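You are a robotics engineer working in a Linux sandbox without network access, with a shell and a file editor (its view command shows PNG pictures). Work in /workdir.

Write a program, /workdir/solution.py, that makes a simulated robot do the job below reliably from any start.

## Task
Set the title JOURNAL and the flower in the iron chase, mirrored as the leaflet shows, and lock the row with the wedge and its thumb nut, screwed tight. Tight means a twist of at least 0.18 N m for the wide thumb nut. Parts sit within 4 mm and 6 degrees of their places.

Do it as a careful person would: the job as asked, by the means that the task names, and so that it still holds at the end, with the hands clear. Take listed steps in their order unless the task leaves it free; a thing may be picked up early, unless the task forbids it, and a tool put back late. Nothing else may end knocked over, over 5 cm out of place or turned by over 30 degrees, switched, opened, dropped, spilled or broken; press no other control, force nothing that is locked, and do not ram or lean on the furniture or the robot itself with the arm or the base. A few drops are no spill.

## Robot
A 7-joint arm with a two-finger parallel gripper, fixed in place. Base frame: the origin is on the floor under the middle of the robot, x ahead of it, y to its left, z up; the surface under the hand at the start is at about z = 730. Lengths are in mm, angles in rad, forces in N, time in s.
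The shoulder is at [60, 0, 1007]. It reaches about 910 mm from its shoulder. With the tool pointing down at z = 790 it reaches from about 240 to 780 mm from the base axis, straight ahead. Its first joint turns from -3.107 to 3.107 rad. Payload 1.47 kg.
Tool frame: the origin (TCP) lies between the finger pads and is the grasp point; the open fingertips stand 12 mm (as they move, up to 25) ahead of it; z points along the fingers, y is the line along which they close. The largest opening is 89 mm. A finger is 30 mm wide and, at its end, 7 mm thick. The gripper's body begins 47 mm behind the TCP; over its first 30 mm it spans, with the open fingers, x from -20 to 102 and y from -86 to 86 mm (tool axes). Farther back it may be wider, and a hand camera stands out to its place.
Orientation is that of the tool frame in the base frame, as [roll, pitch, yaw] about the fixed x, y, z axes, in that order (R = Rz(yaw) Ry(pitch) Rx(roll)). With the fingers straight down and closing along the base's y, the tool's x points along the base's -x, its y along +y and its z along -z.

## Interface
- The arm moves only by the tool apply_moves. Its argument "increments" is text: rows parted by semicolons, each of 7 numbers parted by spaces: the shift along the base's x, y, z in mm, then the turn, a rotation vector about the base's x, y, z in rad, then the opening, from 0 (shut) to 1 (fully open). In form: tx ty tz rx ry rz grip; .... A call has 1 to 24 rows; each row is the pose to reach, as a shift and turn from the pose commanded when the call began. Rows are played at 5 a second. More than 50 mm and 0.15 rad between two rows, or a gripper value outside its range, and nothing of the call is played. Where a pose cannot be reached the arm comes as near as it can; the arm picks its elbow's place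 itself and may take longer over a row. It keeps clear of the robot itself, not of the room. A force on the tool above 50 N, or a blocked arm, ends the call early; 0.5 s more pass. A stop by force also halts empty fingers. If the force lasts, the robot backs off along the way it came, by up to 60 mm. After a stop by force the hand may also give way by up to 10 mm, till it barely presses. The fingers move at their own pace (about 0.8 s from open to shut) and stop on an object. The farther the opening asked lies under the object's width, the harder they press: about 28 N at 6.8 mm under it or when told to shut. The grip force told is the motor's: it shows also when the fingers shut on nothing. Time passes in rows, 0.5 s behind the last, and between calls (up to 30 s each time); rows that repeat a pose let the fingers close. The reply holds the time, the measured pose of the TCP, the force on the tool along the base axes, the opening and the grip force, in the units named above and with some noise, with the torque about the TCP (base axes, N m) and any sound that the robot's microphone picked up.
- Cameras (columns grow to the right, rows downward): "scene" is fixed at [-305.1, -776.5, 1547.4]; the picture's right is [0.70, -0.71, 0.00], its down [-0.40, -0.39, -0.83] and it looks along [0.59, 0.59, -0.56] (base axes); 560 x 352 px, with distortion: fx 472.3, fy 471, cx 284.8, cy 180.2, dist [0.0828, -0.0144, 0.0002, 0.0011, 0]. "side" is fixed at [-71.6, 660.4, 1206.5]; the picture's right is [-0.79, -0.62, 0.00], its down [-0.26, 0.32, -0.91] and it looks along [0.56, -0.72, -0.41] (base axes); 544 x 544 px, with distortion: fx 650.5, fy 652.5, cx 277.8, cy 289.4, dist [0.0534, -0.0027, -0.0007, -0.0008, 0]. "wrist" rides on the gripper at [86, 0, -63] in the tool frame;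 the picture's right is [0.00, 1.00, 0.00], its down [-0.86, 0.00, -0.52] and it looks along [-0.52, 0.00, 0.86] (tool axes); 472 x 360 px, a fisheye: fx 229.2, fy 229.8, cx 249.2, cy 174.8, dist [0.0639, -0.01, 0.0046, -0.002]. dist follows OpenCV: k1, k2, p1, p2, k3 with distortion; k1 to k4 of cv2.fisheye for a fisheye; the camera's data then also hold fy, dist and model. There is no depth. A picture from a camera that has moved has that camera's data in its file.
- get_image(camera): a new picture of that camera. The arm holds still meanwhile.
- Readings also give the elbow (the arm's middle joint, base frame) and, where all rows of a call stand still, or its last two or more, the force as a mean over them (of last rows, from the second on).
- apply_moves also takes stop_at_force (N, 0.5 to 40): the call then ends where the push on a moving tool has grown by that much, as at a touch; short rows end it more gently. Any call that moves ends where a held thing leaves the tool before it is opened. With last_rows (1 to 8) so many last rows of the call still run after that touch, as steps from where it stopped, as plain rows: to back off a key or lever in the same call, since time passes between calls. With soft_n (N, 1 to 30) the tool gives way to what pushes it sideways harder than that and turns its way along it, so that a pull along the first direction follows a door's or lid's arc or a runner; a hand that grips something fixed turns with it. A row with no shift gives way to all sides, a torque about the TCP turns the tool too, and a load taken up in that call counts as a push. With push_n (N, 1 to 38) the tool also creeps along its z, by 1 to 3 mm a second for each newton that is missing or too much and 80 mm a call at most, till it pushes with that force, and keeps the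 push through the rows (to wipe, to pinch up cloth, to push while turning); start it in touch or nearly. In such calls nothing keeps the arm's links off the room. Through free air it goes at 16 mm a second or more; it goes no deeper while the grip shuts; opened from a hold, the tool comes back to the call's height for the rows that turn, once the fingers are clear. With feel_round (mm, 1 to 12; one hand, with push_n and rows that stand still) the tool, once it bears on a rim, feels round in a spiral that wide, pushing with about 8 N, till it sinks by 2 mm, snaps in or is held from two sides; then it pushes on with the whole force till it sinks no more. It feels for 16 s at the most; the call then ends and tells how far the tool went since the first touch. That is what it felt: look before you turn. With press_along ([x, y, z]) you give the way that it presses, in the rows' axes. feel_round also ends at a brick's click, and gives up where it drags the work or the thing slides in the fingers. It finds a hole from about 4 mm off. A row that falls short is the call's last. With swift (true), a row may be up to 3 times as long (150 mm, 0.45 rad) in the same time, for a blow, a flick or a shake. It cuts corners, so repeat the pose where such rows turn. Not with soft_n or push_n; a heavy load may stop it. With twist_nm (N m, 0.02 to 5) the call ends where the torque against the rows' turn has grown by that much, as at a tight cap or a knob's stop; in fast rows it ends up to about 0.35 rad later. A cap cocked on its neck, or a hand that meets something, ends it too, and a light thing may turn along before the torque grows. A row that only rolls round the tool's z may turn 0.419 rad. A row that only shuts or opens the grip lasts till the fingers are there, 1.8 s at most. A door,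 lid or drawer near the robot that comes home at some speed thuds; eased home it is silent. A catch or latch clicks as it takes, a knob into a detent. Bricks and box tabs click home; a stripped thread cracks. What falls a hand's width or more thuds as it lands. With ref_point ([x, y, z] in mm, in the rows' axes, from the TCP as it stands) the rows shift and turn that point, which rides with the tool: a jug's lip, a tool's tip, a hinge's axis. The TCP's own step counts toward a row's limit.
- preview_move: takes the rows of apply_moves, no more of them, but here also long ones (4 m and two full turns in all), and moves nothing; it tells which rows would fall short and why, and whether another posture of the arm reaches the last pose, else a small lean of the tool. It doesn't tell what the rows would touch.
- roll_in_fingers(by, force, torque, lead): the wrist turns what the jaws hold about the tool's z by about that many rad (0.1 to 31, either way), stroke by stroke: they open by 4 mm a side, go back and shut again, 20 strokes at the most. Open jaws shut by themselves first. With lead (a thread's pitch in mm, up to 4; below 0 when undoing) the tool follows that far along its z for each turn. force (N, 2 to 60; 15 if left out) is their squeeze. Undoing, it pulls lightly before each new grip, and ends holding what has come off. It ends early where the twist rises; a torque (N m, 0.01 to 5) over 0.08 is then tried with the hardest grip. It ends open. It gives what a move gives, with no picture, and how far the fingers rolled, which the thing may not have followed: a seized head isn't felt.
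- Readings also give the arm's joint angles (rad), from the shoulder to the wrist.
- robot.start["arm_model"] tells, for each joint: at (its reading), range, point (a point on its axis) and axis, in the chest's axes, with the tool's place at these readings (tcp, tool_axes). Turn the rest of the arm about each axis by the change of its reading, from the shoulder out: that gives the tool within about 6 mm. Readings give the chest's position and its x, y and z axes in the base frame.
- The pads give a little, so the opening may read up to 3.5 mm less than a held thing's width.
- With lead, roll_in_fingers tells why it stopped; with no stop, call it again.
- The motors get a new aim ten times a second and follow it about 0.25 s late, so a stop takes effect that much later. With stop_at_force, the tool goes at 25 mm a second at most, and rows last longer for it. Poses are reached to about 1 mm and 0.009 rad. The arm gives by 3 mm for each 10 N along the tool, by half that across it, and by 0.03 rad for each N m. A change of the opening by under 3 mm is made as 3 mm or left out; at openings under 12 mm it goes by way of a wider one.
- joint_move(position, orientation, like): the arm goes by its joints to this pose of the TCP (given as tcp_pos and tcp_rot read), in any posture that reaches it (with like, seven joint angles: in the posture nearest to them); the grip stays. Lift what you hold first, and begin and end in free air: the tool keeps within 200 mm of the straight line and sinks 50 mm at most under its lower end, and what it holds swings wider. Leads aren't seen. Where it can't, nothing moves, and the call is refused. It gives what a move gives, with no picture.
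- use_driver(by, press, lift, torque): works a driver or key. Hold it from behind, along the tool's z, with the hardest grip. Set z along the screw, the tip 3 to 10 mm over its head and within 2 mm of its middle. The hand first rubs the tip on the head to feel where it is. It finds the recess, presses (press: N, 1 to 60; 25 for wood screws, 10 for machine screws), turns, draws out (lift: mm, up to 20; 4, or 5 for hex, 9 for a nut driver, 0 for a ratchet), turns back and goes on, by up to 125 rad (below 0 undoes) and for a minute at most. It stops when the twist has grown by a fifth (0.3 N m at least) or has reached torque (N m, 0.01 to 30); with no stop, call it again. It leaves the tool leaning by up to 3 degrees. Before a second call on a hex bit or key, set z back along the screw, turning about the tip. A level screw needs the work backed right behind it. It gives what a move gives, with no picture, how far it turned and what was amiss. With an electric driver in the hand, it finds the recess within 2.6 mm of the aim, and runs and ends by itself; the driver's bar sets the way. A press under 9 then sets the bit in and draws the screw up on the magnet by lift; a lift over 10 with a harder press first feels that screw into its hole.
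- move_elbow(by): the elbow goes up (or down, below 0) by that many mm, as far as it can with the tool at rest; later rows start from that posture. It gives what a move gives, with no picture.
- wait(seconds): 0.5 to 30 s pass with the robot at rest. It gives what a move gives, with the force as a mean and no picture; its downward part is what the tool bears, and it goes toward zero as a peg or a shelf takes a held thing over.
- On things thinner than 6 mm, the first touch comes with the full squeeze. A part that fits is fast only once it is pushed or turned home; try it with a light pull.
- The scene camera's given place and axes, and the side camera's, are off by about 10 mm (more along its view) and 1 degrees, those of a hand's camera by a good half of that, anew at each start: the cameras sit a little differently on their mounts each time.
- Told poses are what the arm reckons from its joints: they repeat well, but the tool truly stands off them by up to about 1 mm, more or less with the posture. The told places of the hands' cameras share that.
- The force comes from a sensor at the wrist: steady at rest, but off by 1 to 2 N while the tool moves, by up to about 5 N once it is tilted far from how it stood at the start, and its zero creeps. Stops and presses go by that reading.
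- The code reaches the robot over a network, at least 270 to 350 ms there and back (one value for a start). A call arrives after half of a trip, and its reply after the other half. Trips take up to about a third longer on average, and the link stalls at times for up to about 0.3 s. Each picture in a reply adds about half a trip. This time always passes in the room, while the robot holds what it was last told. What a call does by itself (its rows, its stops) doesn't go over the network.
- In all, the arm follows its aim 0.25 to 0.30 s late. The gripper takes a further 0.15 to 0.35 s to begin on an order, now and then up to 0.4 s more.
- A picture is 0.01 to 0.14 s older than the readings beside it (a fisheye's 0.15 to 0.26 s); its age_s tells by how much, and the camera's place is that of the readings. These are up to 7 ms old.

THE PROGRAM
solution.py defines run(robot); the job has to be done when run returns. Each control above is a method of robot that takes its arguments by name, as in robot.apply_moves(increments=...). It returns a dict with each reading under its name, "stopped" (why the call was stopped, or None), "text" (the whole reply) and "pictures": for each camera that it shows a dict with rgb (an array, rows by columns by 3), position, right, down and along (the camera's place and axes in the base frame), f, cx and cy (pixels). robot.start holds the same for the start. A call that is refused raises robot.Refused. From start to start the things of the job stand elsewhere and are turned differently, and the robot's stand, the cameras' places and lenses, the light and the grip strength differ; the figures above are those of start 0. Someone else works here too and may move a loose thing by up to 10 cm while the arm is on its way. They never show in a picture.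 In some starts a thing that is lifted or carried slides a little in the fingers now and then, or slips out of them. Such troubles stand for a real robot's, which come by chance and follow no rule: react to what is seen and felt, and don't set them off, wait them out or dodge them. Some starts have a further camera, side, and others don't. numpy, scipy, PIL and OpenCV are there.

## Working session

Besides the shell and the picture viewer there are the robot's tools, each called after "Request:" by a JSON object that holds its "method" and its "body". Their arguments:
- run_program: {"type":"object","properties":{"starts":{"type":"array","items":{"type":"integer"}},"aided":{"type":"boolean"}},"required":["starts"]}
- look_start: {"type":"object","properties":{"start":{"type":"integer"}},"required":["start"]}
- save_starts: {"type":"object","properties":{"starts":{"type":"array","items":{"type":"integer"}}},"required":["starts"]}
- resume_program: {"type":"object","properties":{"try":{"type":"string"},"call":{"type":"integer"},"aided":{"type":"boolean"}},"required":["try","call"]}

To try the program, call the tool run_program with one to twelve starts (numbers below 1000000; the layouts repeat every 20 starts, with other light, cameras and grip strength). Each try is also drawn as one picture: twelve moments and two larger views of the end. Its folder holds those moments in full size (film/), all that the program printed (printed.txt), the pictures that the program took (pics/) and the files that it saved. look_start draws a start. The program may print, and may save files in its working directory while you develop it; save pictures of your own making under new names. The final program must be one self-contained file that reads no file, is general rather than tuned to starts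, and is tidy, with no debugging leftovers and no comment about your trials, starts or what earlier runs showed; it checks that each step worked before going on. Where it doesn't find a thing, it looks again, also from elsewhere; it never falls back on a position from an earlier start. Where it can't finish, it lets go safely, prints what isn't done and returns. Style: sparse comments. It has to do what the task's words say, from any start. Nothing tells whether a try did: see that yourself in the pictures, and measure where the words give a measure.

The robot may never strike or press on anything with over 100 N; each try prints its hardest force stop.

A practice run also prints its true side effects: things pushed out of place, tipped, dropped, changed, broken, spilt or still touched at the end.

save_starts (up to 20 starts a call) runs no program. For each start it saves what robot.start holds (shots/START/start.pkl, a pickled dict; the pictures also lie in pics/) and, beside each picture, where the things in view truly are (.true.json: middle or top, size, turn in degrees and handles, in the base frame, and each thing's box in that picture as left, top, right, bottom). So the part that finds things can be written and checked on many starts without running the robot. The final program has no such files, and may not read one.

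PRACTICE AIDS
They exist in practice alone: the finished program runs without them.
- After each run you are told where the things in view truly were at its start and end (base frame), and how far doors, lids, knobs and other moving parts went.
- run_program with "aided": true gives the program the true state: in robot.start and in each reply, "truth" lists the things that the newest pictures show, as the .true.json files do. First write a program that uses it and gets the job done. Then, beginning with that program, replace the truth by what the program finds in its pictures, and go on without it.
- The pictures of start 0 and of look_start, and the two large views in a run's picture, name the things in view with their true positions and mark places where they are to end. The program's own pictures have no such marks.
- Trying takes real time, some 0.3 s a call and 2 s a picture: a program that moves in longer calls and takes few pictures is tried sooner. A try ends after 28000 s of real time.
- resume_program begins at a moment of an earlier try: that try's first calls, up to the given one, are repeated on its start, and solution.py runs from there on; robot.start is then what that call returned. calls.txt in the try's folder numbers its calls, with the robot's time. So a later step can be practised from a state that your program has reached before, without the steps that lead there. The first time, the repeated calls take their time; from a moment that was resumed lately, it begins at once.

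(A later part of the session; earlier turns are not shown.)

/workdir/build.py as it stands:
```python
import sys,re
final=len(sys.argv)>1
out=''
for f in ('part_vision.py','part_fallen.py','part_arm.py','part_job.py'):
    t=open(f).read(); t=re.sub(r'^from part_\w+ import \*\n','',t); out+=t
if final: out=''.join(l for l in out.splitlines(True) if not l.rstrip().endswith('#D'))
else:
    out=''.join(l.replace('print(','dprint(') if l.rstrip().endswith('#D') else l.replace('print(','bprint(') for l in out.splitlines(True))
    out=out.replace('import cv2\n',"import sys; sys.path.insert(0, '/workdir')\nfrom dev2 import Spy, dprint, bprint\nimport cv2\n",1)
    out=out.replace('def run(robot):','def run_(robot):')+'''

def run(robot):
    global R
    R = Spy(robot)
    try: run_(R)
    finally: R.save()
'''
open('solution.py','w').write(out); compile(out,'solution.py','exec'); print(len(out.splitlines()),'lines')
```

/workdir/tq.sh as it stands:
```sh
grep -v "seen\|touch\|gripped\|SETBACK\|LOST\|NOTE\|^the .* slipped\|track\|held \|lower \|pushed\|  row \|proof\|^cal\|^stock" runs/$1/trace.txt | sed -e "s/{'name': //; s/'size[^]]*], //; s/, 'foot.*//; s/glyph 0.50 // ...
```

```bash
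cd /workdir; sh tq.sh 046_start59 | head -100
```

```text
  grip nut axis 1 suits False [ 0.   -4.57  3.04] heading 1.57 tilt -0.42 cost 7.19
  aside nut up 0 tilt 1.15 [ 415.56 -204.49  756.71] heading -1.57 score 59
  fallen nut 0.57 [ 411.47 -224.73  747.65] glyph 0.01 up 0.02 [[412.0, -226.0, 747.0], 90] n 35
  grip nut axis 1 suits False [ 0.  0. -3.] heading 4.67 tilt -0.28 cost 3.48
  aside nut up 1 tilt 1.31 [ 415.56 -210.87  755.66] heading -1.57 score 59
  grip nut axis 1 suits True [ 0.   0.  -2.5] heading -3.14 tilt 0.00 cost 0.04
  aside nut up 1 tilt 0.00 [ 415.56 -229.42  761.55] heading -1.57 score 67
== RESULT 0 0 180
  grip nut axis 1 suits False [0.   4.57 3.04] heading -1.57 tilt -0.42 cost 7.19
  aside nut up 0 tilt 1.15 [ 415.56 -204.47  756.96] heading -1.57 score 63
  fallen nut 0.57 [ 416.01 -223.97  748.27] glyph 0.01 up 0.02 [[417.0, -225.0, 747.0], 90] n 105
  grip nut axis 2 suits False [ 0.  0. -3.] heading -0.02 tilt 0.00 cost 5.50
  aside nut up 0 tilt 0.08 [ 413.93 -229.8   768.89] heading 0.00 score 68
  fallen nut 0.59 [ 414.94 -228.73  748.53] glyph 0.01 up 0.03 [[415.0, -229.0, 747.0], 90] n 128
  grip nut axis 1 suits False [ 0.  0. -3.] heading -1.57 tilt -0.28 cost 4.99
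  aside nut up 1 tilt 1.32 [ 415.56 -211.35  755.19] heading -1.57 score 58
  grip nut axis 1 suits True [ 0.   0.  -2.5] heading -3.14 tilt 0.00 cost 2.03
  aside nut up 1 tilt 0.00 [ 415.56 -229.44  761.7 ] heading -1.57 score 67
== RESULT 1 180 0
  grip nut axis 1 suits False [0.   4.57 3.04] heading -1.57 tilt -0.42 cost 7.19
  aside nut up 0 tilt 1.15 [ 415.56 -204.51  756.78] heading -1.57 score 63
  fallen nut 0.59 [ 416.11 -225.27  748.61] glyph 0.01 up 0.03 [[416.0, -226.0, 747.0], 90] n 198
  grip nut axis 2 suits False [ 0.  0. -3.] heading -0.02 tilt 0.00 cost 5.52
  aside nut up 0 tilt 0.06 [ 414.31 -229.8   768.96] heading 0.00 score 68
  fallen nut 0.58 [ 413.21 -229.38  748.54] glyph 0.02 up 0.04 [[413.0, -230.0, 747.0], 90] n 221
  grip nut axis 1 suits False [ 0.  0. -3.] heading 4.68 tilt -0.28 cost 5.71
  aside nut up 1 tilt 1.33 [ 415.56 -211.51  755.69] heading -1.57 score 59
  grip nut axis 1 suits True [ 0.   0.  -2.5] heading -0.00 tilt 0.00 cost 2.03
  aside nut up 1 tilt 0.00 [ 415.56 -229.42  761.82] heading 1.57 score 67
== RESULT 2 0 180
  grip nut axis 1 suits False [0.   4.57 3.04] heading -1.57 tilt -0.42 cost 7.19
  aside nut up 0 tilt 1.15 [ 415.56 -204.86  756.96] heading -1.57 score 63
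  grip nut axis 1 suits True [ 0.   0.  -2.5] heading -0.00 tilt 0.00 cost 0.03
  aside nut up 1 tilt 0.00 [ 415.56 -229.63  761.71] heading 1.57 score 67
== RESULT 3 180 180
== STEP nut n 300
  grip nut axis 1 suits True [ 0.   0.  -2.5] heading 1.57 tilt 0.00 cost 0.00
321 turned t 1569.8 p [342.0, 95.5, 785.5] [3.14, -0.004, 1.23] F [1.1, -0.8, -2.2] T [0.14, 0.18, -0.01] w 26.0 21.1 j7 -0.731  
327 turned t 1584.9 p [341.3, 95.8, 785.1] [3.14, -0.005, 1.225] F [3.3, 0.9, -2.3] T [0.17, 0.18, 0.0] w 26.0 20.3 j7 -0.71  
332 turned t 1598.5 p [342.3, 95.3, 785.2] [-3.135, -0.004, 1.225] F [0.6, 2.1, -1.2] T [0.16, 0.2, -0.01] w 26.0 20.6 j7 -0.721  
338 turned t 1613.6 p [342.6, 96.5, 784.7] [3.14, 0.002, 1.229] F [0.4, -1.0, -1.6] T [0.11, 0.19, -0.01] w 25.2 20.9 j7 -0.688  
343 turned t 1627.4 p [341.4, 95.2, 786.0] [3.14, -0.007, 1.223] F [1.6, 0.5, -0.1] T [0.18, 0.21, -0.02] w 25.2 20.6 j7 -0.691  
349 turned t 1642.1 p [343.9, 97.0, 786.5] [3.14, 0.004, 1.229] F [1.1, -0.6, 1.0] T [0.08, 0.21, -0.02] w 25.2 20.7 j7 -0.681  
355 turned t 1657.1 p [343.0, 93.9, 786.5] [-3.141, 0.002, 1.22] F [0.9, -0.9, 2.2] T [0.09, 0.22, -0.02] w 25.2 20.6 j7 -0.667  
361 turned t 1672.2 p [340.9, 96.9, 786.4] [3.14, -0.002, 1.227] F [4.0, -2.0, 0.4] T [0.03, 0.14, -0.02] w 25.2 21.1 j7 -0.661  
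nut: the nut met nothing where the chase was
  aside nut up -1 tilt 0.00 [425.17 250.49 761.68] heading 3.14 score 46
  grip nut axis 1 suits False [ 0.   -4.57  3.04] heading 1.57 tilt -0.42 cost 7.19
  aside nut up 0 tilt 1.15 [425.08 225.05 756.41] heading 1.57 score 61
  fallen nut 0.59 [424.83 246.31 747.87] glyph 0.01 up 0.03 [[425.0, 246.0, 747.0], 90] n 407
  grip nut axis 2 suits False [ 0.  0. -3.] heading -0.01 tilt 0.00 cost 5.52
  aside nut up 0 tilt 0.09 [422.86 250.49 768.93] heading 0.00 score 68
  fallen nut 0.59 [423.27 251.26 747.95] glyph 0.03 up 0.06 [[424.0, 251.0, 747.0], 90] n 430
  grip nut axis 1 suits False [ 0.  0. -3.] heading 1.57 tilt -0.21 cost 5.35
  aside nut up 1 tilt 1.30 [425.08 232.59 755.07] heading 1.57 score 57
  grip nut axis 1 suits True [ 0.   0.  -2.5] heading -3.14 tilt 0.00 cost 2.03
466 turned t 1953.3 p [341.6, 94.4, 785.1] [-3.134, 0.0, 1.227] F [-0.4, -2.2, -0.6] T [0.2, 0.29, 0.0] w 25.2 21.0 j7 -0.707  
467 caught t 1955.1 p [341.6, 94.4, 785.1] [-3.134, 0.0, 1.226] F [-1.2, -2.7, -1.2] T [0.17, 0.29, -0.02] w 25.2 21.6 j7 -0.703 stopped in row 5: the
475 nut felt t 1972.3 p [342.1, 95.3, 778.9] [-3.14, -0.003, 2.723] F [1.2, -4.1, -0.4] T [0.09, 0.37, -0.01] w 25.2 20.7 j7 -2.056  ['mean force: [1.
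526 tight after 24 t 2262.6 p [341.5, 93.9, 778.6] [3.14, -0.004, 2.521] F [3.0, -1.8, -1.5] T [0.27, 0.45, -0.02] w 39.5 0.1 j7 -1.372 the twist at t
528 tighter t 2278.0 p [340.9, 94.0, 779.2] [3.141, -0.002, 2.409] F [2.9, -2.2, -1.6] T [0.34, 0.43, -0.02] w 39.5 0.1 j7 -1.267 the twist at the wri
== STEP last look n 541
'wide thumb nut', 'centre': [341.0, 94.0, 757.0], 'yaw': 67.0, 'tilt': 0
```

```bash
cd /workdir; python3 build.py; python3 smoke.py 028_start27 60 2>&1 | tail -3
```

```text
1547 lines
wedge: the wedge does not lie in its place
wedge: the wedge does not lie in its place
time limit
```

Request:
{"method": "run_program", "body": {"starts": [75,77,78,79,80,81,82,83,93,95], "aided": true}}

```text
start 75: the program ran to its end; ended at 1056 s after 368 calls; force stops 0; side effects: none; picture: runs/047_start75/film.png
truly, at the start (base frame, mm): iron type chase middle [502.0, -14.0, 744.0], turned 18.0 degrees; letter j block middle [551.0, -444.0, 746.0], turned -91.0 degrees; letter o block middle [550.0, 195.0, 746.0], turned -102.0 degrees; letter u block middle [420.0, -318.0, 746.0], turned -92.0 degrees; letter r block middle [567.0, 310.0, 746.0], turned -100.0 degrees; letter n block middle [560.0, -328.0, 746.0], turned -90.0 degrees; letter a block middle [490.0, -323.0, 746.0], turned -91.0 degrees; letter l block middle [497.0, 320.0, 746.0], turned -102.0 degrees; flower ornament block middle [481.0, 205.0, 746.0], turned -96.0 degrees; dark wooden wedge middle [422.0, 289.0, 740.0], turned -98.0 degrees; wide thumb nut middle [413.0, -416.0, 739.0], turned -94.0 degrees; green type tray middle [489.0, 262.0, 734.0], turned -98.0 degrees; letter e block middle [558.0, 252.0, 746.0], turned -100.0 degrees
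truly, at the end (base frame, mm): iron type chase middle [502.0, -15.0, 744.0], turned 18.0 degrees; letter j block middle [612.0, 20.0, 752.0], turned 18.0 degrees; letter o block middle [592.0, 15.0, 752.0], turned 18.0 degrees; letter u block middle [570.0, 7.0, 752.0], turned 18.0 degrees; letter r block middle [549.0, 0.0, 752.0], turned 18.0 degrees; letter n block middle [527.0, -7.0, 752.0], turned 18.0 degrees; letter a block middle [502.0, -15.0, 752.0], turned 18.0 degrees; letter l block middle [481.0, -22.0, 752.0], turned 18.0 degrees; flower ornament block middle [458.0, -30.0, 752.0], turned 18.0 degrees; dark wooden wedge middle [414.0, -44.0, 746.0], turned 18.0 degrees; wide thumb nut middle [402.0, -48.0, 757.0], turned 129.0 degrees; typesetting leaflet middle [775.0, -128.0, 863.0], turned -89.0 degrees; letter e block middle [558.0, 252.0, 746.0], turned -100.0 degrees
The row is set and locked.

start 77: the program ran to its end; ended at 944 s after 348 calls; force stops 0; side effects: none; picture: runs/047_start77/film.png
truly, at the start (base frame, mm): iron type chase middle [501.0, 25.0, 744.0], turned -3.0 degrees; letter j block middle [522.0, -340.0, 746.0], turned -86.0 degrees; letter o block middle [549.0, 188.0, 746.0], turned -97.0 degrees; letter u block middle [380.0, -225.0, 746.0], turned -87.0 degrees; letter r block middle [554.0, 304.0, 746.0], turned -95.0 degrees; letter n block middle [520.0, -224.0, 746.0], turned -85.0 degrees; letter a block middle [450.0, -225.0, 746.0], turned -86.0 degrees; letter l block middle [484.0, 307.0, 746.0], turned -97.0 degrees; flower ornament block middle [479.0, 192.0, 746.0], turned -91.0 degrees; dark wooden wedge middle [412.0, 270.0, 740.0], turned -93.0 degrees; wide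 thumb nut middle [381.0, -324.0, 739.0], turned -89.0 degrees; red type tray middle [451.0, -283.0, 734.0], turned -89.0 degrees; letter k block middle [452.0, -341.0, 746.0], turned -86.0 degrees; letter t block middle [521.0, -282.0, 746.0], turned -85.0 degrees; folded blue t-shirt middle [465.0, -585.0, 761.0], turned -89.0 degrees; folded blue t-shirt middle [475.0, -580.0, 740.0], turned -91.0 degrees
truly, at the end (base frame, mm): iron type chase middle [501.0, 25.0, 744.0], turned -3.0 degrees; letter j block middle [616.0, 19.0, 752.0], turned -3.0 degrees; letter o block middle [596.0, 20.0, 752.0], turned -3.0 degrees; letter u block middle [572.0, 21.0, 752.0], turned -3.0 degrees; letter r block middle [550.0, 23.0, 752.0], turned -3.0 degrees; letter n block middle [527.0, 23.0, 752.0], turned -3.0 degrees; letter a block middle [501.0, 25.0, 752.0], turned -3.0 degrees; letter l block middle [478.0, 26.0, 752.0], turned -3.0 degrees; flower ornament block middle [455.0, 27.0, 752.0], turned -3.0 degrees; dark wooden wedge middle [408.0, 29.0, 746.0], turned -3.0 degrees; wide thumb nut middle [396.0, 30.0, 757.0], turned 139.0 degrees; green type tray middle [481.0, 249.0, 734.0], turned -93.0 degrees; letter e block middle [551.0, 246.0, 746.0], turned -95.0 degrees; typesetting leaflet middle [771.0, -9.0, 863.0], turned -85.0 degrees
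The row is set and locked.

start 78: the program ran to its end; ended at 997 s after 357 calls; force stops 0; side effects: none; picture: runs/047_start78/film.png
truly, at the start (base frame, mm): iron type chase middle [409.0, -14.0, 744.0], turned 123.0 degrees; letter j block middle [470.0, -356.0, 746.0], turned -85.0 degrees; letter o block middle [496.0, 225.0, 746.0], turned -84.0 degrees; letter u block middle [326.0, -245.0, 746.0], turned -86.0 degrees; letter r block middle [475.0, 339.0, 746.0], turned -82.0 degrees; letter n block middle [466.0, -240.0, 746.0], turned -84.0 degrees; letter a block middle [396.0, -243.0, 746.0], turned -85.0 degrees; letter l block middle [406.0, 327.0, 746.0], turned -84.0 degrees; flower ornament block middle [427.0, 213.0, 746.0], turned -78.0 degrees; dark wooden wedge middle [345.0, 274.0, 740.0], turned -80.0 degrees; wide thumb nut middle [329.0, -344.0, 739.0], turned -88.0 degrees; typesetting leaflet middle [665.0, -97.0, 863.0], turned -82.0 degrees; letter e block middle [485.0, 282.0, 746.0], turned -82.0 degrees; green type tray middle [417.0, 270.0, 734.0], turned -80.0 degrees; letter t block middle [468.0, -298.0, 746.0], turned -84.0 degrees; red type tray middle [398.0, -301.0, 734.0], turned -88.0 degrees
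truly, at the end (base frame, mm): iron type chase middle [409.0, -15.0, 744.0], turned 123.0 degrees; letter j block middle [346.0, 83.0, 752.0], turned 123.0 degrees; letter o block middle [357.0, 65.0, 752.0], turned 123.0 degrees; letter u block middle [370.0, 46.0, 752.0], turned 123.0 degrees; letter r block middle [382.0, 27.0, 752.0], turned 123.0 degrees; letter n block middle [394.0, 7.0, 752.0], turned 123.0 degrees; letter a block middle [408.0, -14.0, 752.0], turned 123.0 degrees; letter l block middle [420.0, -34.0, 752.0], turned 123.0 degrees; flower ornament block middle [433.0, -53.0, 752.0], turned 123.0 degrees; dark wooden wedge middle [459.0, -92.0, 746.0], turned 123.0 degrees; wide thumb nut middle [466.0, -103.0, 757.0], turned -45.0 degrees; typesetting leaflet middle [665.0, -97.0, 863.0], turned -82.0 degrees; letter t block middle [468.0, -298.0, 746.0], turned -84.0 degrees; red type tray middle [398.0, -301.0, 734.0], turned -88.0 degrees; letter k block middle [400.0, -359.0, 746.0], turned -85.0 degrees
The row is set and locked.

start 79: the program ran to its end; ended at 955 s after 350 calls; force stops 0; side effects: none; picture: runs/047_start79/film.png
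truly, at the start (base frame, mm): iron type chase middle [438.0, 54.0, 744.0], turned -23.0 degrees; letter j block middle [505.0, -360.0, 746.0], turned -95.0 degrees; letter o block middle [496.0, 253.0, 746.0], turned -92.0 degrees; letter u block middle [383.0, -226.0, 746.0], turned -96.0 degrees; letter r block middle [492.0, 369.0, 746.0], turned -90.0 degrees; letter n block middle [521.0, -245.0, 746.0], turned -94.0 degrees; letter a block middle [452.0, -235.0, 746.0], turned -95.0 degrees; letter l block middle [422.0, 366.0, 746.0], turned -92.0 degrees; flower ornament block middle [426.0, 250.0, 746.0], turned -86.0 degrees; dark wooden wedge middle [353.0, 323.0, 740.0], turned -88.0 degrees; wide thumb nut middle [369.0, -323.0, 739.0], turned -98.0 degrees; green type tray middle [424.0, 308.0, 734.0], turned -88.0 degrees; letter e block middle [494.0, 311.0, 746.0], turned -90.0 degrees
truly, at the end (base frame, mm): iron type chase middle [438.0, 53.0, 744.0], turned -23.0 degrees; letter j block middle [544.0, 8.0, 752.0], turned -23.0 degrees; letter o block middle [525.0, 16.0, 752.0], turned -23.0 degrees; letter u block middle [504.0, 25.0, 752.0], turned -23.0 degrees; letter r block middle [484.0, 34.0, 752.0], turned -23.0 degrees; letter n block middle [462.0, 43.0, 752.0], turned -23.0 degrees; letter a block middle [438.0, 53.0, 752.0], turned -23.0 degrees; letter l block middle [417.0, 62.0, 752.0], turned -23.0 degrees; flower ornament block middle [395.0, 71.0, 752.0], turned -23.0 degrees; dark wooden wedge middle [353.0, 89.0, 746.0], turned -23.0 degrees; wide thumb nut middle [341.0, 95.0, 757.0], turned -44.0 degrees; typesetting leaflet middle [710.0, -14.0, 863.0], turned -93.0 degrees; letter e block middle [494.0, 311.0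, 746.0], turned -90.0 degrees; green type tray middle [424.0, 308.0, 734.0], turned -88.0 degrees
The row is set and locked.

start 80: the program ran to its end; ended at 935 s after 343 calls; force stops 0; side effects: none; picture: runs/047_start80/film.png
truly, at the start (base frame, mm): iron type chase middle [438.0, -97.0, 744.0], turned -18.0 degrees; letter j block middle [467.0, -383.0, 746.0], turned -91.0 degrees; letter o block middle [499.0, 226.0, 746.0], turned -89.0 degrees; letter u block middle [335.0, -257.0, 746.0], turned -92.0 degrees; letter r block middle [488.0, 342.0, 746.0], turned -87.0 degrees; letter n block middle [475.0, -267.0, 746.0], turned -90.0 degrees; letter a block middle [405.0, -262.0, 746.0], turned -91.0 degrees; letter l block middle [419.0, 336.0, 746.0], turned -89.0 degrees; flower ornament block middle [429.0, 220.0, 746.0], turned -83.0 degrees; dark wooden wedge middle [353.0, 289.0, 740.0], turned -85.0 degrees; wide thumb nut middle [328.0, -356.0, 739.0], turned -94.0 degrees; green type tray middle [424.0, 278.0, 734.0], turned -85.0 degrees; letter e block middle [493.0, 284.0, 746.0], turned -87.0 degrees
truly, at the end (base frame, mm): iron type chase middle [438.0, -97.0, 744.0], turned -18.0 degrees; letter j block middle [548.0, -133.0, 752.0], turned -18.0 degrees; letter o block middle [528.0, -127.0, 752.0], turned -18.0 degrees; letter u block middle [506.0, -119.0, 752.0], turned -18.0 degrees; letter r block middle [485.0, -113.0, 752.0], turned -18.0 degrees; letter n block middle [463.0, -105.0, 752.0], turned -18.0 degrees; letter a block middle [438.0, -97.0, 752.0], turned -18.0 degrees; letter l block middle [416.0, -90.0, 752.0], turned -18.0 degrees; flower ornament block middle [394.0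, -82.0, 752.0], turned -18.0 degrees; dark wooden wedge middle [349.0, -68.0, 746.0], turned -18.0 degrees; wide thumb nut middle [338.0, -64.0, 757.0], turned 102.0 degrees; typesetting leaflet middle [712.0, -32.0, 863.0], turned -88.0 degrees; letter t block middle [471.0, -325.0, 746.0], turned -90.0 degrees; red type tray middle [401.0, -320.0, 734.0], turned -94.0 degrees; letter k block middle [397.0, -378.0, 746.0], turned -91.0 degrees
The row is set and locked.

start 81: the program ran to its end; ended at 932 s after 349 calls; force stops 0; side effects: none; picture: runs/047_start81/film.png
truly, at the start (base frame, mm): iron type chase middle [606.0, 67.0, 744.0], turned -33.0 degrees; letter j block middle [668.0, -286.0, 746.0], turned -83.0 degrees; letter o block middle [648.0, 247.0, 746.0], turned -107.0 degrees; letter u block middle [520.0, -180.0, 746.0], turned -84.0 degrees; letter r block middle [674.0, 360.0, 746.0], turned -105.0 degrees; letter n block middle [660.0, -171.0, 746.0], turned -82.0 degrees; letter a block middle [590.0, -176.0, 746.0], turned -83.0 degrees; letter l block middle [606.0, 375.0, 746.0], turned -107.0 degrees; flower ornament block middle [580.0, 262.0, 746.0], turned -101.0 degrees; dark wooden wedge middle [528.0, 351.0, 740.0], turned -103.0 degrees; wide thumb nut middle [527.0, -279.0, 739.0], turned -86.0 degrees; green type tray middle [593.0, 319.0, 734.0], turned -103.0 degrees; letter e block middle [661.0, 303.0, 746.0], turned -105.0 degrees
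truly, at the end (base frame, mm): iron type chase middle [606.0, 67.0, 744.0], turned -33.0 degrees; letter j block middle [703.0, 5.0, 752.0], turned -33.0 degrees; letter o block middle [686.0, 16.0, 752.0], turned -33.0 degrees; letter u block middle [666.0, 28.0, 752.0], turned -33.0 degrees; letter r block middle [647.0, 40.0, 752.0], turned -33.0 degrees; letter n block middle [628.0, 53.0, 752.0], turned -33.0 degrees; letter a block middle [606.0, 67.0, 752.0], turned -33.0 degrees; letter l block middle [587.0, 79.0, 752.0], turned -33.0 degrees; flower ornament block middle [567.0, 92.0, 752.0], turned -33.0 degrees; dark wooden wedge middle [528.0, 117.0, 746.0], turned -33.0 degrees; wide thumb nut middle [517.0, 124.0, 757.0], turned -32.0 degrees
The row is set and locked.

start 82: the program ran to its end; ended at 1005 s after 360 calls; force stops 0; side effects: none; picture: runs/047_start82/film.png
truly, at the start (base frame, mm): iron type chase middle [460.0, -16.0, 744.0], turned -167.0 degrees; letter j block middle [510.0, -309.0, 746.0], turned -96.0 degrees; letter o block middle [509.0, 302.0, 746.0], turned -80.0 degrees; letter u block middle [390.0, -173.0, 746.0], turned -97.0 degrees; letter r block middle [480.0, 414.0, 746.0], turned -78.0 degrees; letter n block middle [529.0, -195.0, 746.0], turned -95.0 degrees; letter a block middle [459.0, -184.0, 746.0], turned -96.0 degrees; letter l block middle [412.0, 397.0, 746.0], turned -80.0 degrees; flower ornament block middle [441.0, 284.0, 746.0], turned -74.0 degrees; dark wooden wedge middle [355.0, 340.0, 740.0], turned -76.0 degrees; wide thumb nut middle [375.0, -270.0, 739.0], turned -99.0 degrees; letter t block middle [519.0, -252.0, 746.0], turned -95.0 degrees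; letter k block middle [441.0, -298.0, 746.0], turned -96.0 degrees; red type tray middle [450.0, -241.0, 734.0], turned -99.0 degrees; folded blue t-shirt middle [415.0, -535.0, 761.0], turned -89.0 degrees; folded blue t-shirt middle [425.0, -531.0, 740.0], turned -91.0 degrees
truly, at the end (base frame, mm): iron type chase middle [460.0, -17.0, 744.0], turned -167.0 degrees; letter j block middle [348.0, -43.0, 752.0], turned -167.0 degrees; letter o block middle [368.0, -39.0, 752.0], turned -167.0 degrees; letter u block middle [390.0, -33.0, 752.0], turned -167.0 degrees; letter r block middle [412.0, -28.0, 752.0], turned -167.0 degrees; letter n block middle [435.0, -23.0, 752.0], turned -167.0 degrees; letter a block middle [460.0, -17.0, 752.0], turned -167.0 degrees; letter l block middle [483.0, -12.0, 752.0], turned -167.0 degrees; flower ornament block middle [506.0, -7.0, 752.0], turned -167.0 degrees; dark wooden wedge middle [552.0, 4.0, 746.0], turned -167.0 degrees; wide thumb nut middle [563.0, 6.0, 757.0], turned -152.0 degrees; typesetting leaflet middle [730.0, 15.0, 863.0], turned -94.0 degrees; red type tray middle [450.0, -241.0, 734.0], turned -99.0 degrees; letter t block middle [519.0, -252.0, 746.0], turned -95.0 degrees; letter k block middle [441.0, -298.0, 746.0], turned -96.0 degrees
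nut: the nut slipped from the fingers
The row is set and locked.

start 83: the program ran to its end; ended at 1012 s after 363 calls; force stops 0; side effects: none; picture: runs/047_start83/film.png
truly, at the start (base frame, mm): iron type chase middle [488.0, 27.0, 744.0], turned 80.0 degrees; letter j block middle [524.0, -326.0, 746.0], turned -99.0 degrees; letter o block middle [493.0, 284.0, 746.0], turned -112.0 degrees; letter u block middle [410.0, -185.0, 746.0], turned -100.0 degrees; letter r block middle [528.0, 394.0, 746.0], turned -110.0 degrees; letter n block middle [548.0, -213.0, 746.0], turned -98.0 degrees; letter a block middle [479.0, -199.0, 746.0], turned -99.0 degrees; letter l block middle [462.0, 416.0, 746.0], turned -112.0 degrees; flower ornament block middle [426.0, 306.0, 746.0], turned -106.0 degrees; dark wooden wedge middle [383.0, 399.0, 740.0], turned -108.0 degrees; wide thumb nut middle [391.0, -281.0, 739.0], turned -102.0 degrees; letter e block middle [511.0, 339.0, 746.0], turned -110.0 degrees; green type tray middle [444.0, 361.0, 734.0], turned -108.0 degrees; typesetting leaflet middle [727.0, 106.0, 863.0], turned -85.0 degrees
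truly, at the end (base frame, mm): iron type chase middle [487.0, 26.0, 744.0], turned 80.0 degrees; letter j block middle [508.0, 140.0, 752.0], turned 80.0 degrees; letter o block middle [504.0, 120.0, 752.0], turned 80.0 degrees; letter u block middle [500.0, 97.0, 752.0], turned 80.0 degrees; letter r block middle [496.0, 75.0, 752.0], turned 80.0 degrees; letter n block middle [492.0, 52.0, 752.0], turned 80.0 degrees; letter a block middle [487.0, 27.0, 752.0], turned 80.0 degrees; letter l block middle [484.0, 4.0, 752.0], turned 80.0 degrees; flower ornament block middle [479.0, -19.0, 752.0], turned 80.0 degrees; dark wooden wedge middle [471.0, -66.0, 746.0], turned 80.0 degrees; wide thumb nut middle [469.0, -77.0, 757.0], turned 128.0 degrees; typesetting leaflet middle [727.0, 106.0, 863.0], turned -85.0 degrees; red type tray middle [467.0, -255.0, 734.0], turned -102.0 degrees
The row is set and locked.

start 93: the program ran to its end; ended at 1024 s after 371 calls; force stops 0; side effects: none; picture: runs/047_start93/film.png
truly, at the start (base frame, mm): iron type chase middle [589.0, -83.0, 744.0], turned -14.0 degrees; letter j block middle [669.0, -406.0, 746.0], turned -92.0 degrees; letter o block middle [675.0, 165.0, 746.0], turned -74.0 degrees; letter u block middle [541.0, -277.0, 746.0], turned -93.0 degrees; letter r block middle [636.0, 274.0, 746.0], turned -72.0 degrees; letter n block middle [680.0, -290.0, 746.0], turned -91.0 degrees; letter a block middle [610.0, -284.0, 746.0], turned -92.0 degrees; letter l block middle [570.0, 250.0, 746.0], turned -74.0 degrees; flower ornament block middle [609.0, 141.0, 746.0], turned -68.0 degrees; dark wooden wedge middle [518.0, 188.0, 740.0], turned -70.0 degrees; wide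 thumb nut middle [531.0, -375.0, 739.0], turned -95.0 degrees; green type tray middle [590.0, 196.0, 734.0], turned -70.0 degrees
truly, at the end (base frame, mm): iron type chase middle [589.0, -82.0, 744.0], turned -14.0 degrees; letter j block middle [701.0, -111.0, 752.0], turned -14.0 degrees; letter o block middle [681.0, -106.0, 752.0], turned -14.0 degrees; letter u block middle [658.0, -100.0, 752.0], turned -14.0 degrees; letter r block middle [637.0, -94.0, 752.0], turned -14.0 degrees; letter n block middle [614.0, -89.0, 752.0], turned -14.0 degrees; letter a block middle [589.0, -83.0, 752.0], turned -14.0 degrees; letter l block middle [566.0, -77.0, 752.0], turned -14.0 degrees; flower ornament block middle [543.0, -71.0, 752.0], turned -14.0 degrees; dark wooden wedge middle [498.0, -60.0, 746.0], turned -14.0 degrees; wide thumb nut middle [486.0, -57.0, 757.0], turned 111.0 degrees
The row is set and locked.

start 95: the program ran to its end; ended at 1149 s after 392 calls; force stops 0; side effects: none; picture: runs/047_start95/film.png
truly, at the start (base frame, mm): iron type chase middle [502.0, -14.0, 744.0], turned 18.0 degrees; letter j block middle [551.0, -444.0, 746.0], turned -91.0 degrees; letter o block middle [550.0, 195.0, 746.0], turned -102.0 degrees; letter u block middle [420.0, -318.0, 746.0], turned -92.0 degrees; letter r block middle [567.0, 310.0, 746.0], turned -100.0 degrees; letter n block middle [560.0, -328.0, 746.0], turned -90.0 degrees; letter a block middle [490.0, -323.0, 746.0], turned -91.0 degrees; letter l block middle [497.0, 320.0, 746.0], turned -102.0 degrees; flower ornament block middle [481.0, 205.0, 746.0], turned -96.0 degrees; dark wooden wedge middle [422.0, 289.0, 740.0], turned -98.0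 degrees; wide thumb nut middle [413.0, -416.0, 739.0], turned -94.0 degrees; green type tray middle [489.0, 262.0, 734.0], turned -98.0 degrees; letter e block middle [558.0, 252.0, 746.0], turned -100.0 degrees
truly, at the end (base frame, mm): iron type chase middle [502.0, -15.0, 744.0], turned 18.0 degrees; letter j block middle [612.0, 21.0, 752.0], turned 18.0 degrees; letter o block middle [592.0, 15.0, 752.0], turned 18.0 degrees; letter u block middle [570.0, 7.0, 752.0], turned 18.0 degrees; letter r block middle [549.0, 0.0, 752.0], turned 18.0 degrees; letter n block middle [527.0, -7.0, 752.0], turned 18.0 degrees; letter a block middle [502.0, -15.0, 752.0], turned 18.0 degrees; letter l block middle [481.0, -22.0, 752.0], turned 18.0 degrees; flower ornament block middle [458.0, -30.0, 752.0], turned 18.0 degrees; dark wooden wedge middle [414.0, -44.0, 746.0], turned 18.0 degrees; wide thumb nut middle [402.0, -47.0, 757.0], turned 66.0 degrees; typesetting leaflet middle [775.0, -128.0, 863.0], turned -89.0 degrees; letter e block middle [558.0, 252.0, 746.0], turned -100.0 degrees
The row is set and locked.
```

```bash
cd /workdir && python3 build.py final && wc -l solution.py && grep -n "R\.\|dev2\|#D" solution.py | head; awk 'length>120 {print FILENAME": "FNR": "length}' solution.py; python3 -m pyflakes solution.py 2>&1 | head -20; grep "trays\|touch" runs/047_*/trace.txt | cut -c1-220 | head -50
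```

```text
1512 lines
1512 solution.py
42:        return np.asarray(points, float) @ self.R.T + self.p
48:        return Pose(-self.p @ self.R, self.R.T)
296:        return np.stack([a / radius * np.sin(angle), b / radius * np.sin(angle), np.cos(angle)], -1) @ self.camera.R.T
712:            spin = Rotation.from_matrix(stance.pose.R @ self.aim.pose.R.T).as_rotvec()
809:    return max(poses, key=lambda turned: np.trace(model.R.T @ turned.R))
1227:        square = squared(stance.pose.R.T @ pose.R, axis)
1400:        gauge = np.add([place_in_row(FLOWER), 0, CHASE_FLOOR + FLOWER.height], FLOWER.touch_point)
solution.py: 1115: 121
python3.13: No module named pyflakes
runs/047_start75/trace.txt:trays [(0.99, array([ 486.64, -379.5 ,  738.46])), (1.0, array([489.63, 261.2 , 738.46]))]
runs/047_start75/trace.txt:  touch 0.3
runs/047_start75/trace.txt:  touch -0.4
runs/047_start75/trace.txt:  touch 0.2
runs/047_start75/trace.txt:  touch 0.5
runs/047_start75/trace.txt:  touch 0.3
runs/047_start77/trace.txt:trays [(0.98, array([484.43, 251.22, 738.77])), (0.97, array([ 450.89, -282.69,  738.77]))]
runs/047_start77/trace.txt:  touch 3.0
runs/047_start77/trace.txt:  touch 0.1
runs/047_start77/trace.txt:  touch 0.3
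runs/047_start77/trace.txt:  touch 0.2
runs/047_start77/trace.txt:  touch 0.3
runs/047_start78/trace.txt:trays [(0.99, array([415.62, 269.06, 738.55])), (1.0, array([ 398.66, -301.96,  738.55]))]
runs/047_start78/trace.txt:  touch 0.1
runs/047_start78/trace.txt:  touch 0.6
runs/047_start78/trace.txt:  touch 0.3
runs/047_start78/trace.txt:  touch 0.5
runs/047_start79/trace.txt:trays [(1.0, array([422.69, 308.43, 738.74])), (1.0, array([ 441.68, -290.81,  738.74]))]
runs/047_start79/trace.txt:  touch -0.6
runs/047_start79/trace.txt:  touch -0.6
runs/047_start79/trace.txt:  touch -0.4
runs/047_start79/trace.txt:  touch -0.5
runs/047_start79/trace.txt:  touch 0.0
runs/047_start80/trace.txt:trays [(0.99, array([422.7 , 278.15, 739.33])), (0.98, array([ 398.94, -318.05,  739.33]))]
runs/047_start80/trace.txt:  touch -1.0
runs/047_start80/trace.txt:  touch -0.5
runs/047_start80/trace.txt:  touch -0.8
runs/047_start80/trace.txt:  touch -0.7
runs/047_start81/trace.txt:trays [(0.99, array([590.44, 319.82, 738.92])), (1.0, array([ 591.75, -230.89,  738.92]))]
runs/047_start81/trace.txt:  touch -0.3
runs/047_start81/trace.txt:  touch -0.5
runs/047_start81/trace.txt:  touch -0.1
runs/047_start81/trace.txt:  touch -1.0
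runs/047_start81/trace.txt:  touch -0.3
runs/047_start82/trace.txt:trays [(1.0, array([427.22, 339.23, 738.81])), (0.99, array([ 449.48, -239.3 ,  738.81]))]
runs/047_start82/trace.txt:  touch -0.8
runs/047_start82/trace.txt:  touch -0.6
runs/047_start82/trace.txt:  touch -0.5
runs/047_start82/trace.txt:  touch -0.3
runs/047_start83/trace.txt:trays [(0.9, array([441.99, 359.6 , 738.87])), (1.0, array([ 465.94, -253.73,  738.87]))]
runs/047_start83/trace.txt:  touch -0.3
runs/047_start83/trace.txt:  touch 0.2
runs/047_start83/trace.txt:  touch -0.5
runs/047_start83/trace.txt:  touch -0.5
runs/047_start93/trace.txt:trays [(0.99, array([ 603.81, -339.32,  738.98])), (1.0, array([586.9 , 197.13, 738.98]))]
runs/047_start93/trace.txt:  touch -0.7
runs/047_start93/trace.txt:  touch -0.5
runs/047_start93/trace.txt:  touch 0.0
runs/047_start93/trace.txt:  touch -0.4
runs/047_start93/trace.txt:  touch -0.2
```

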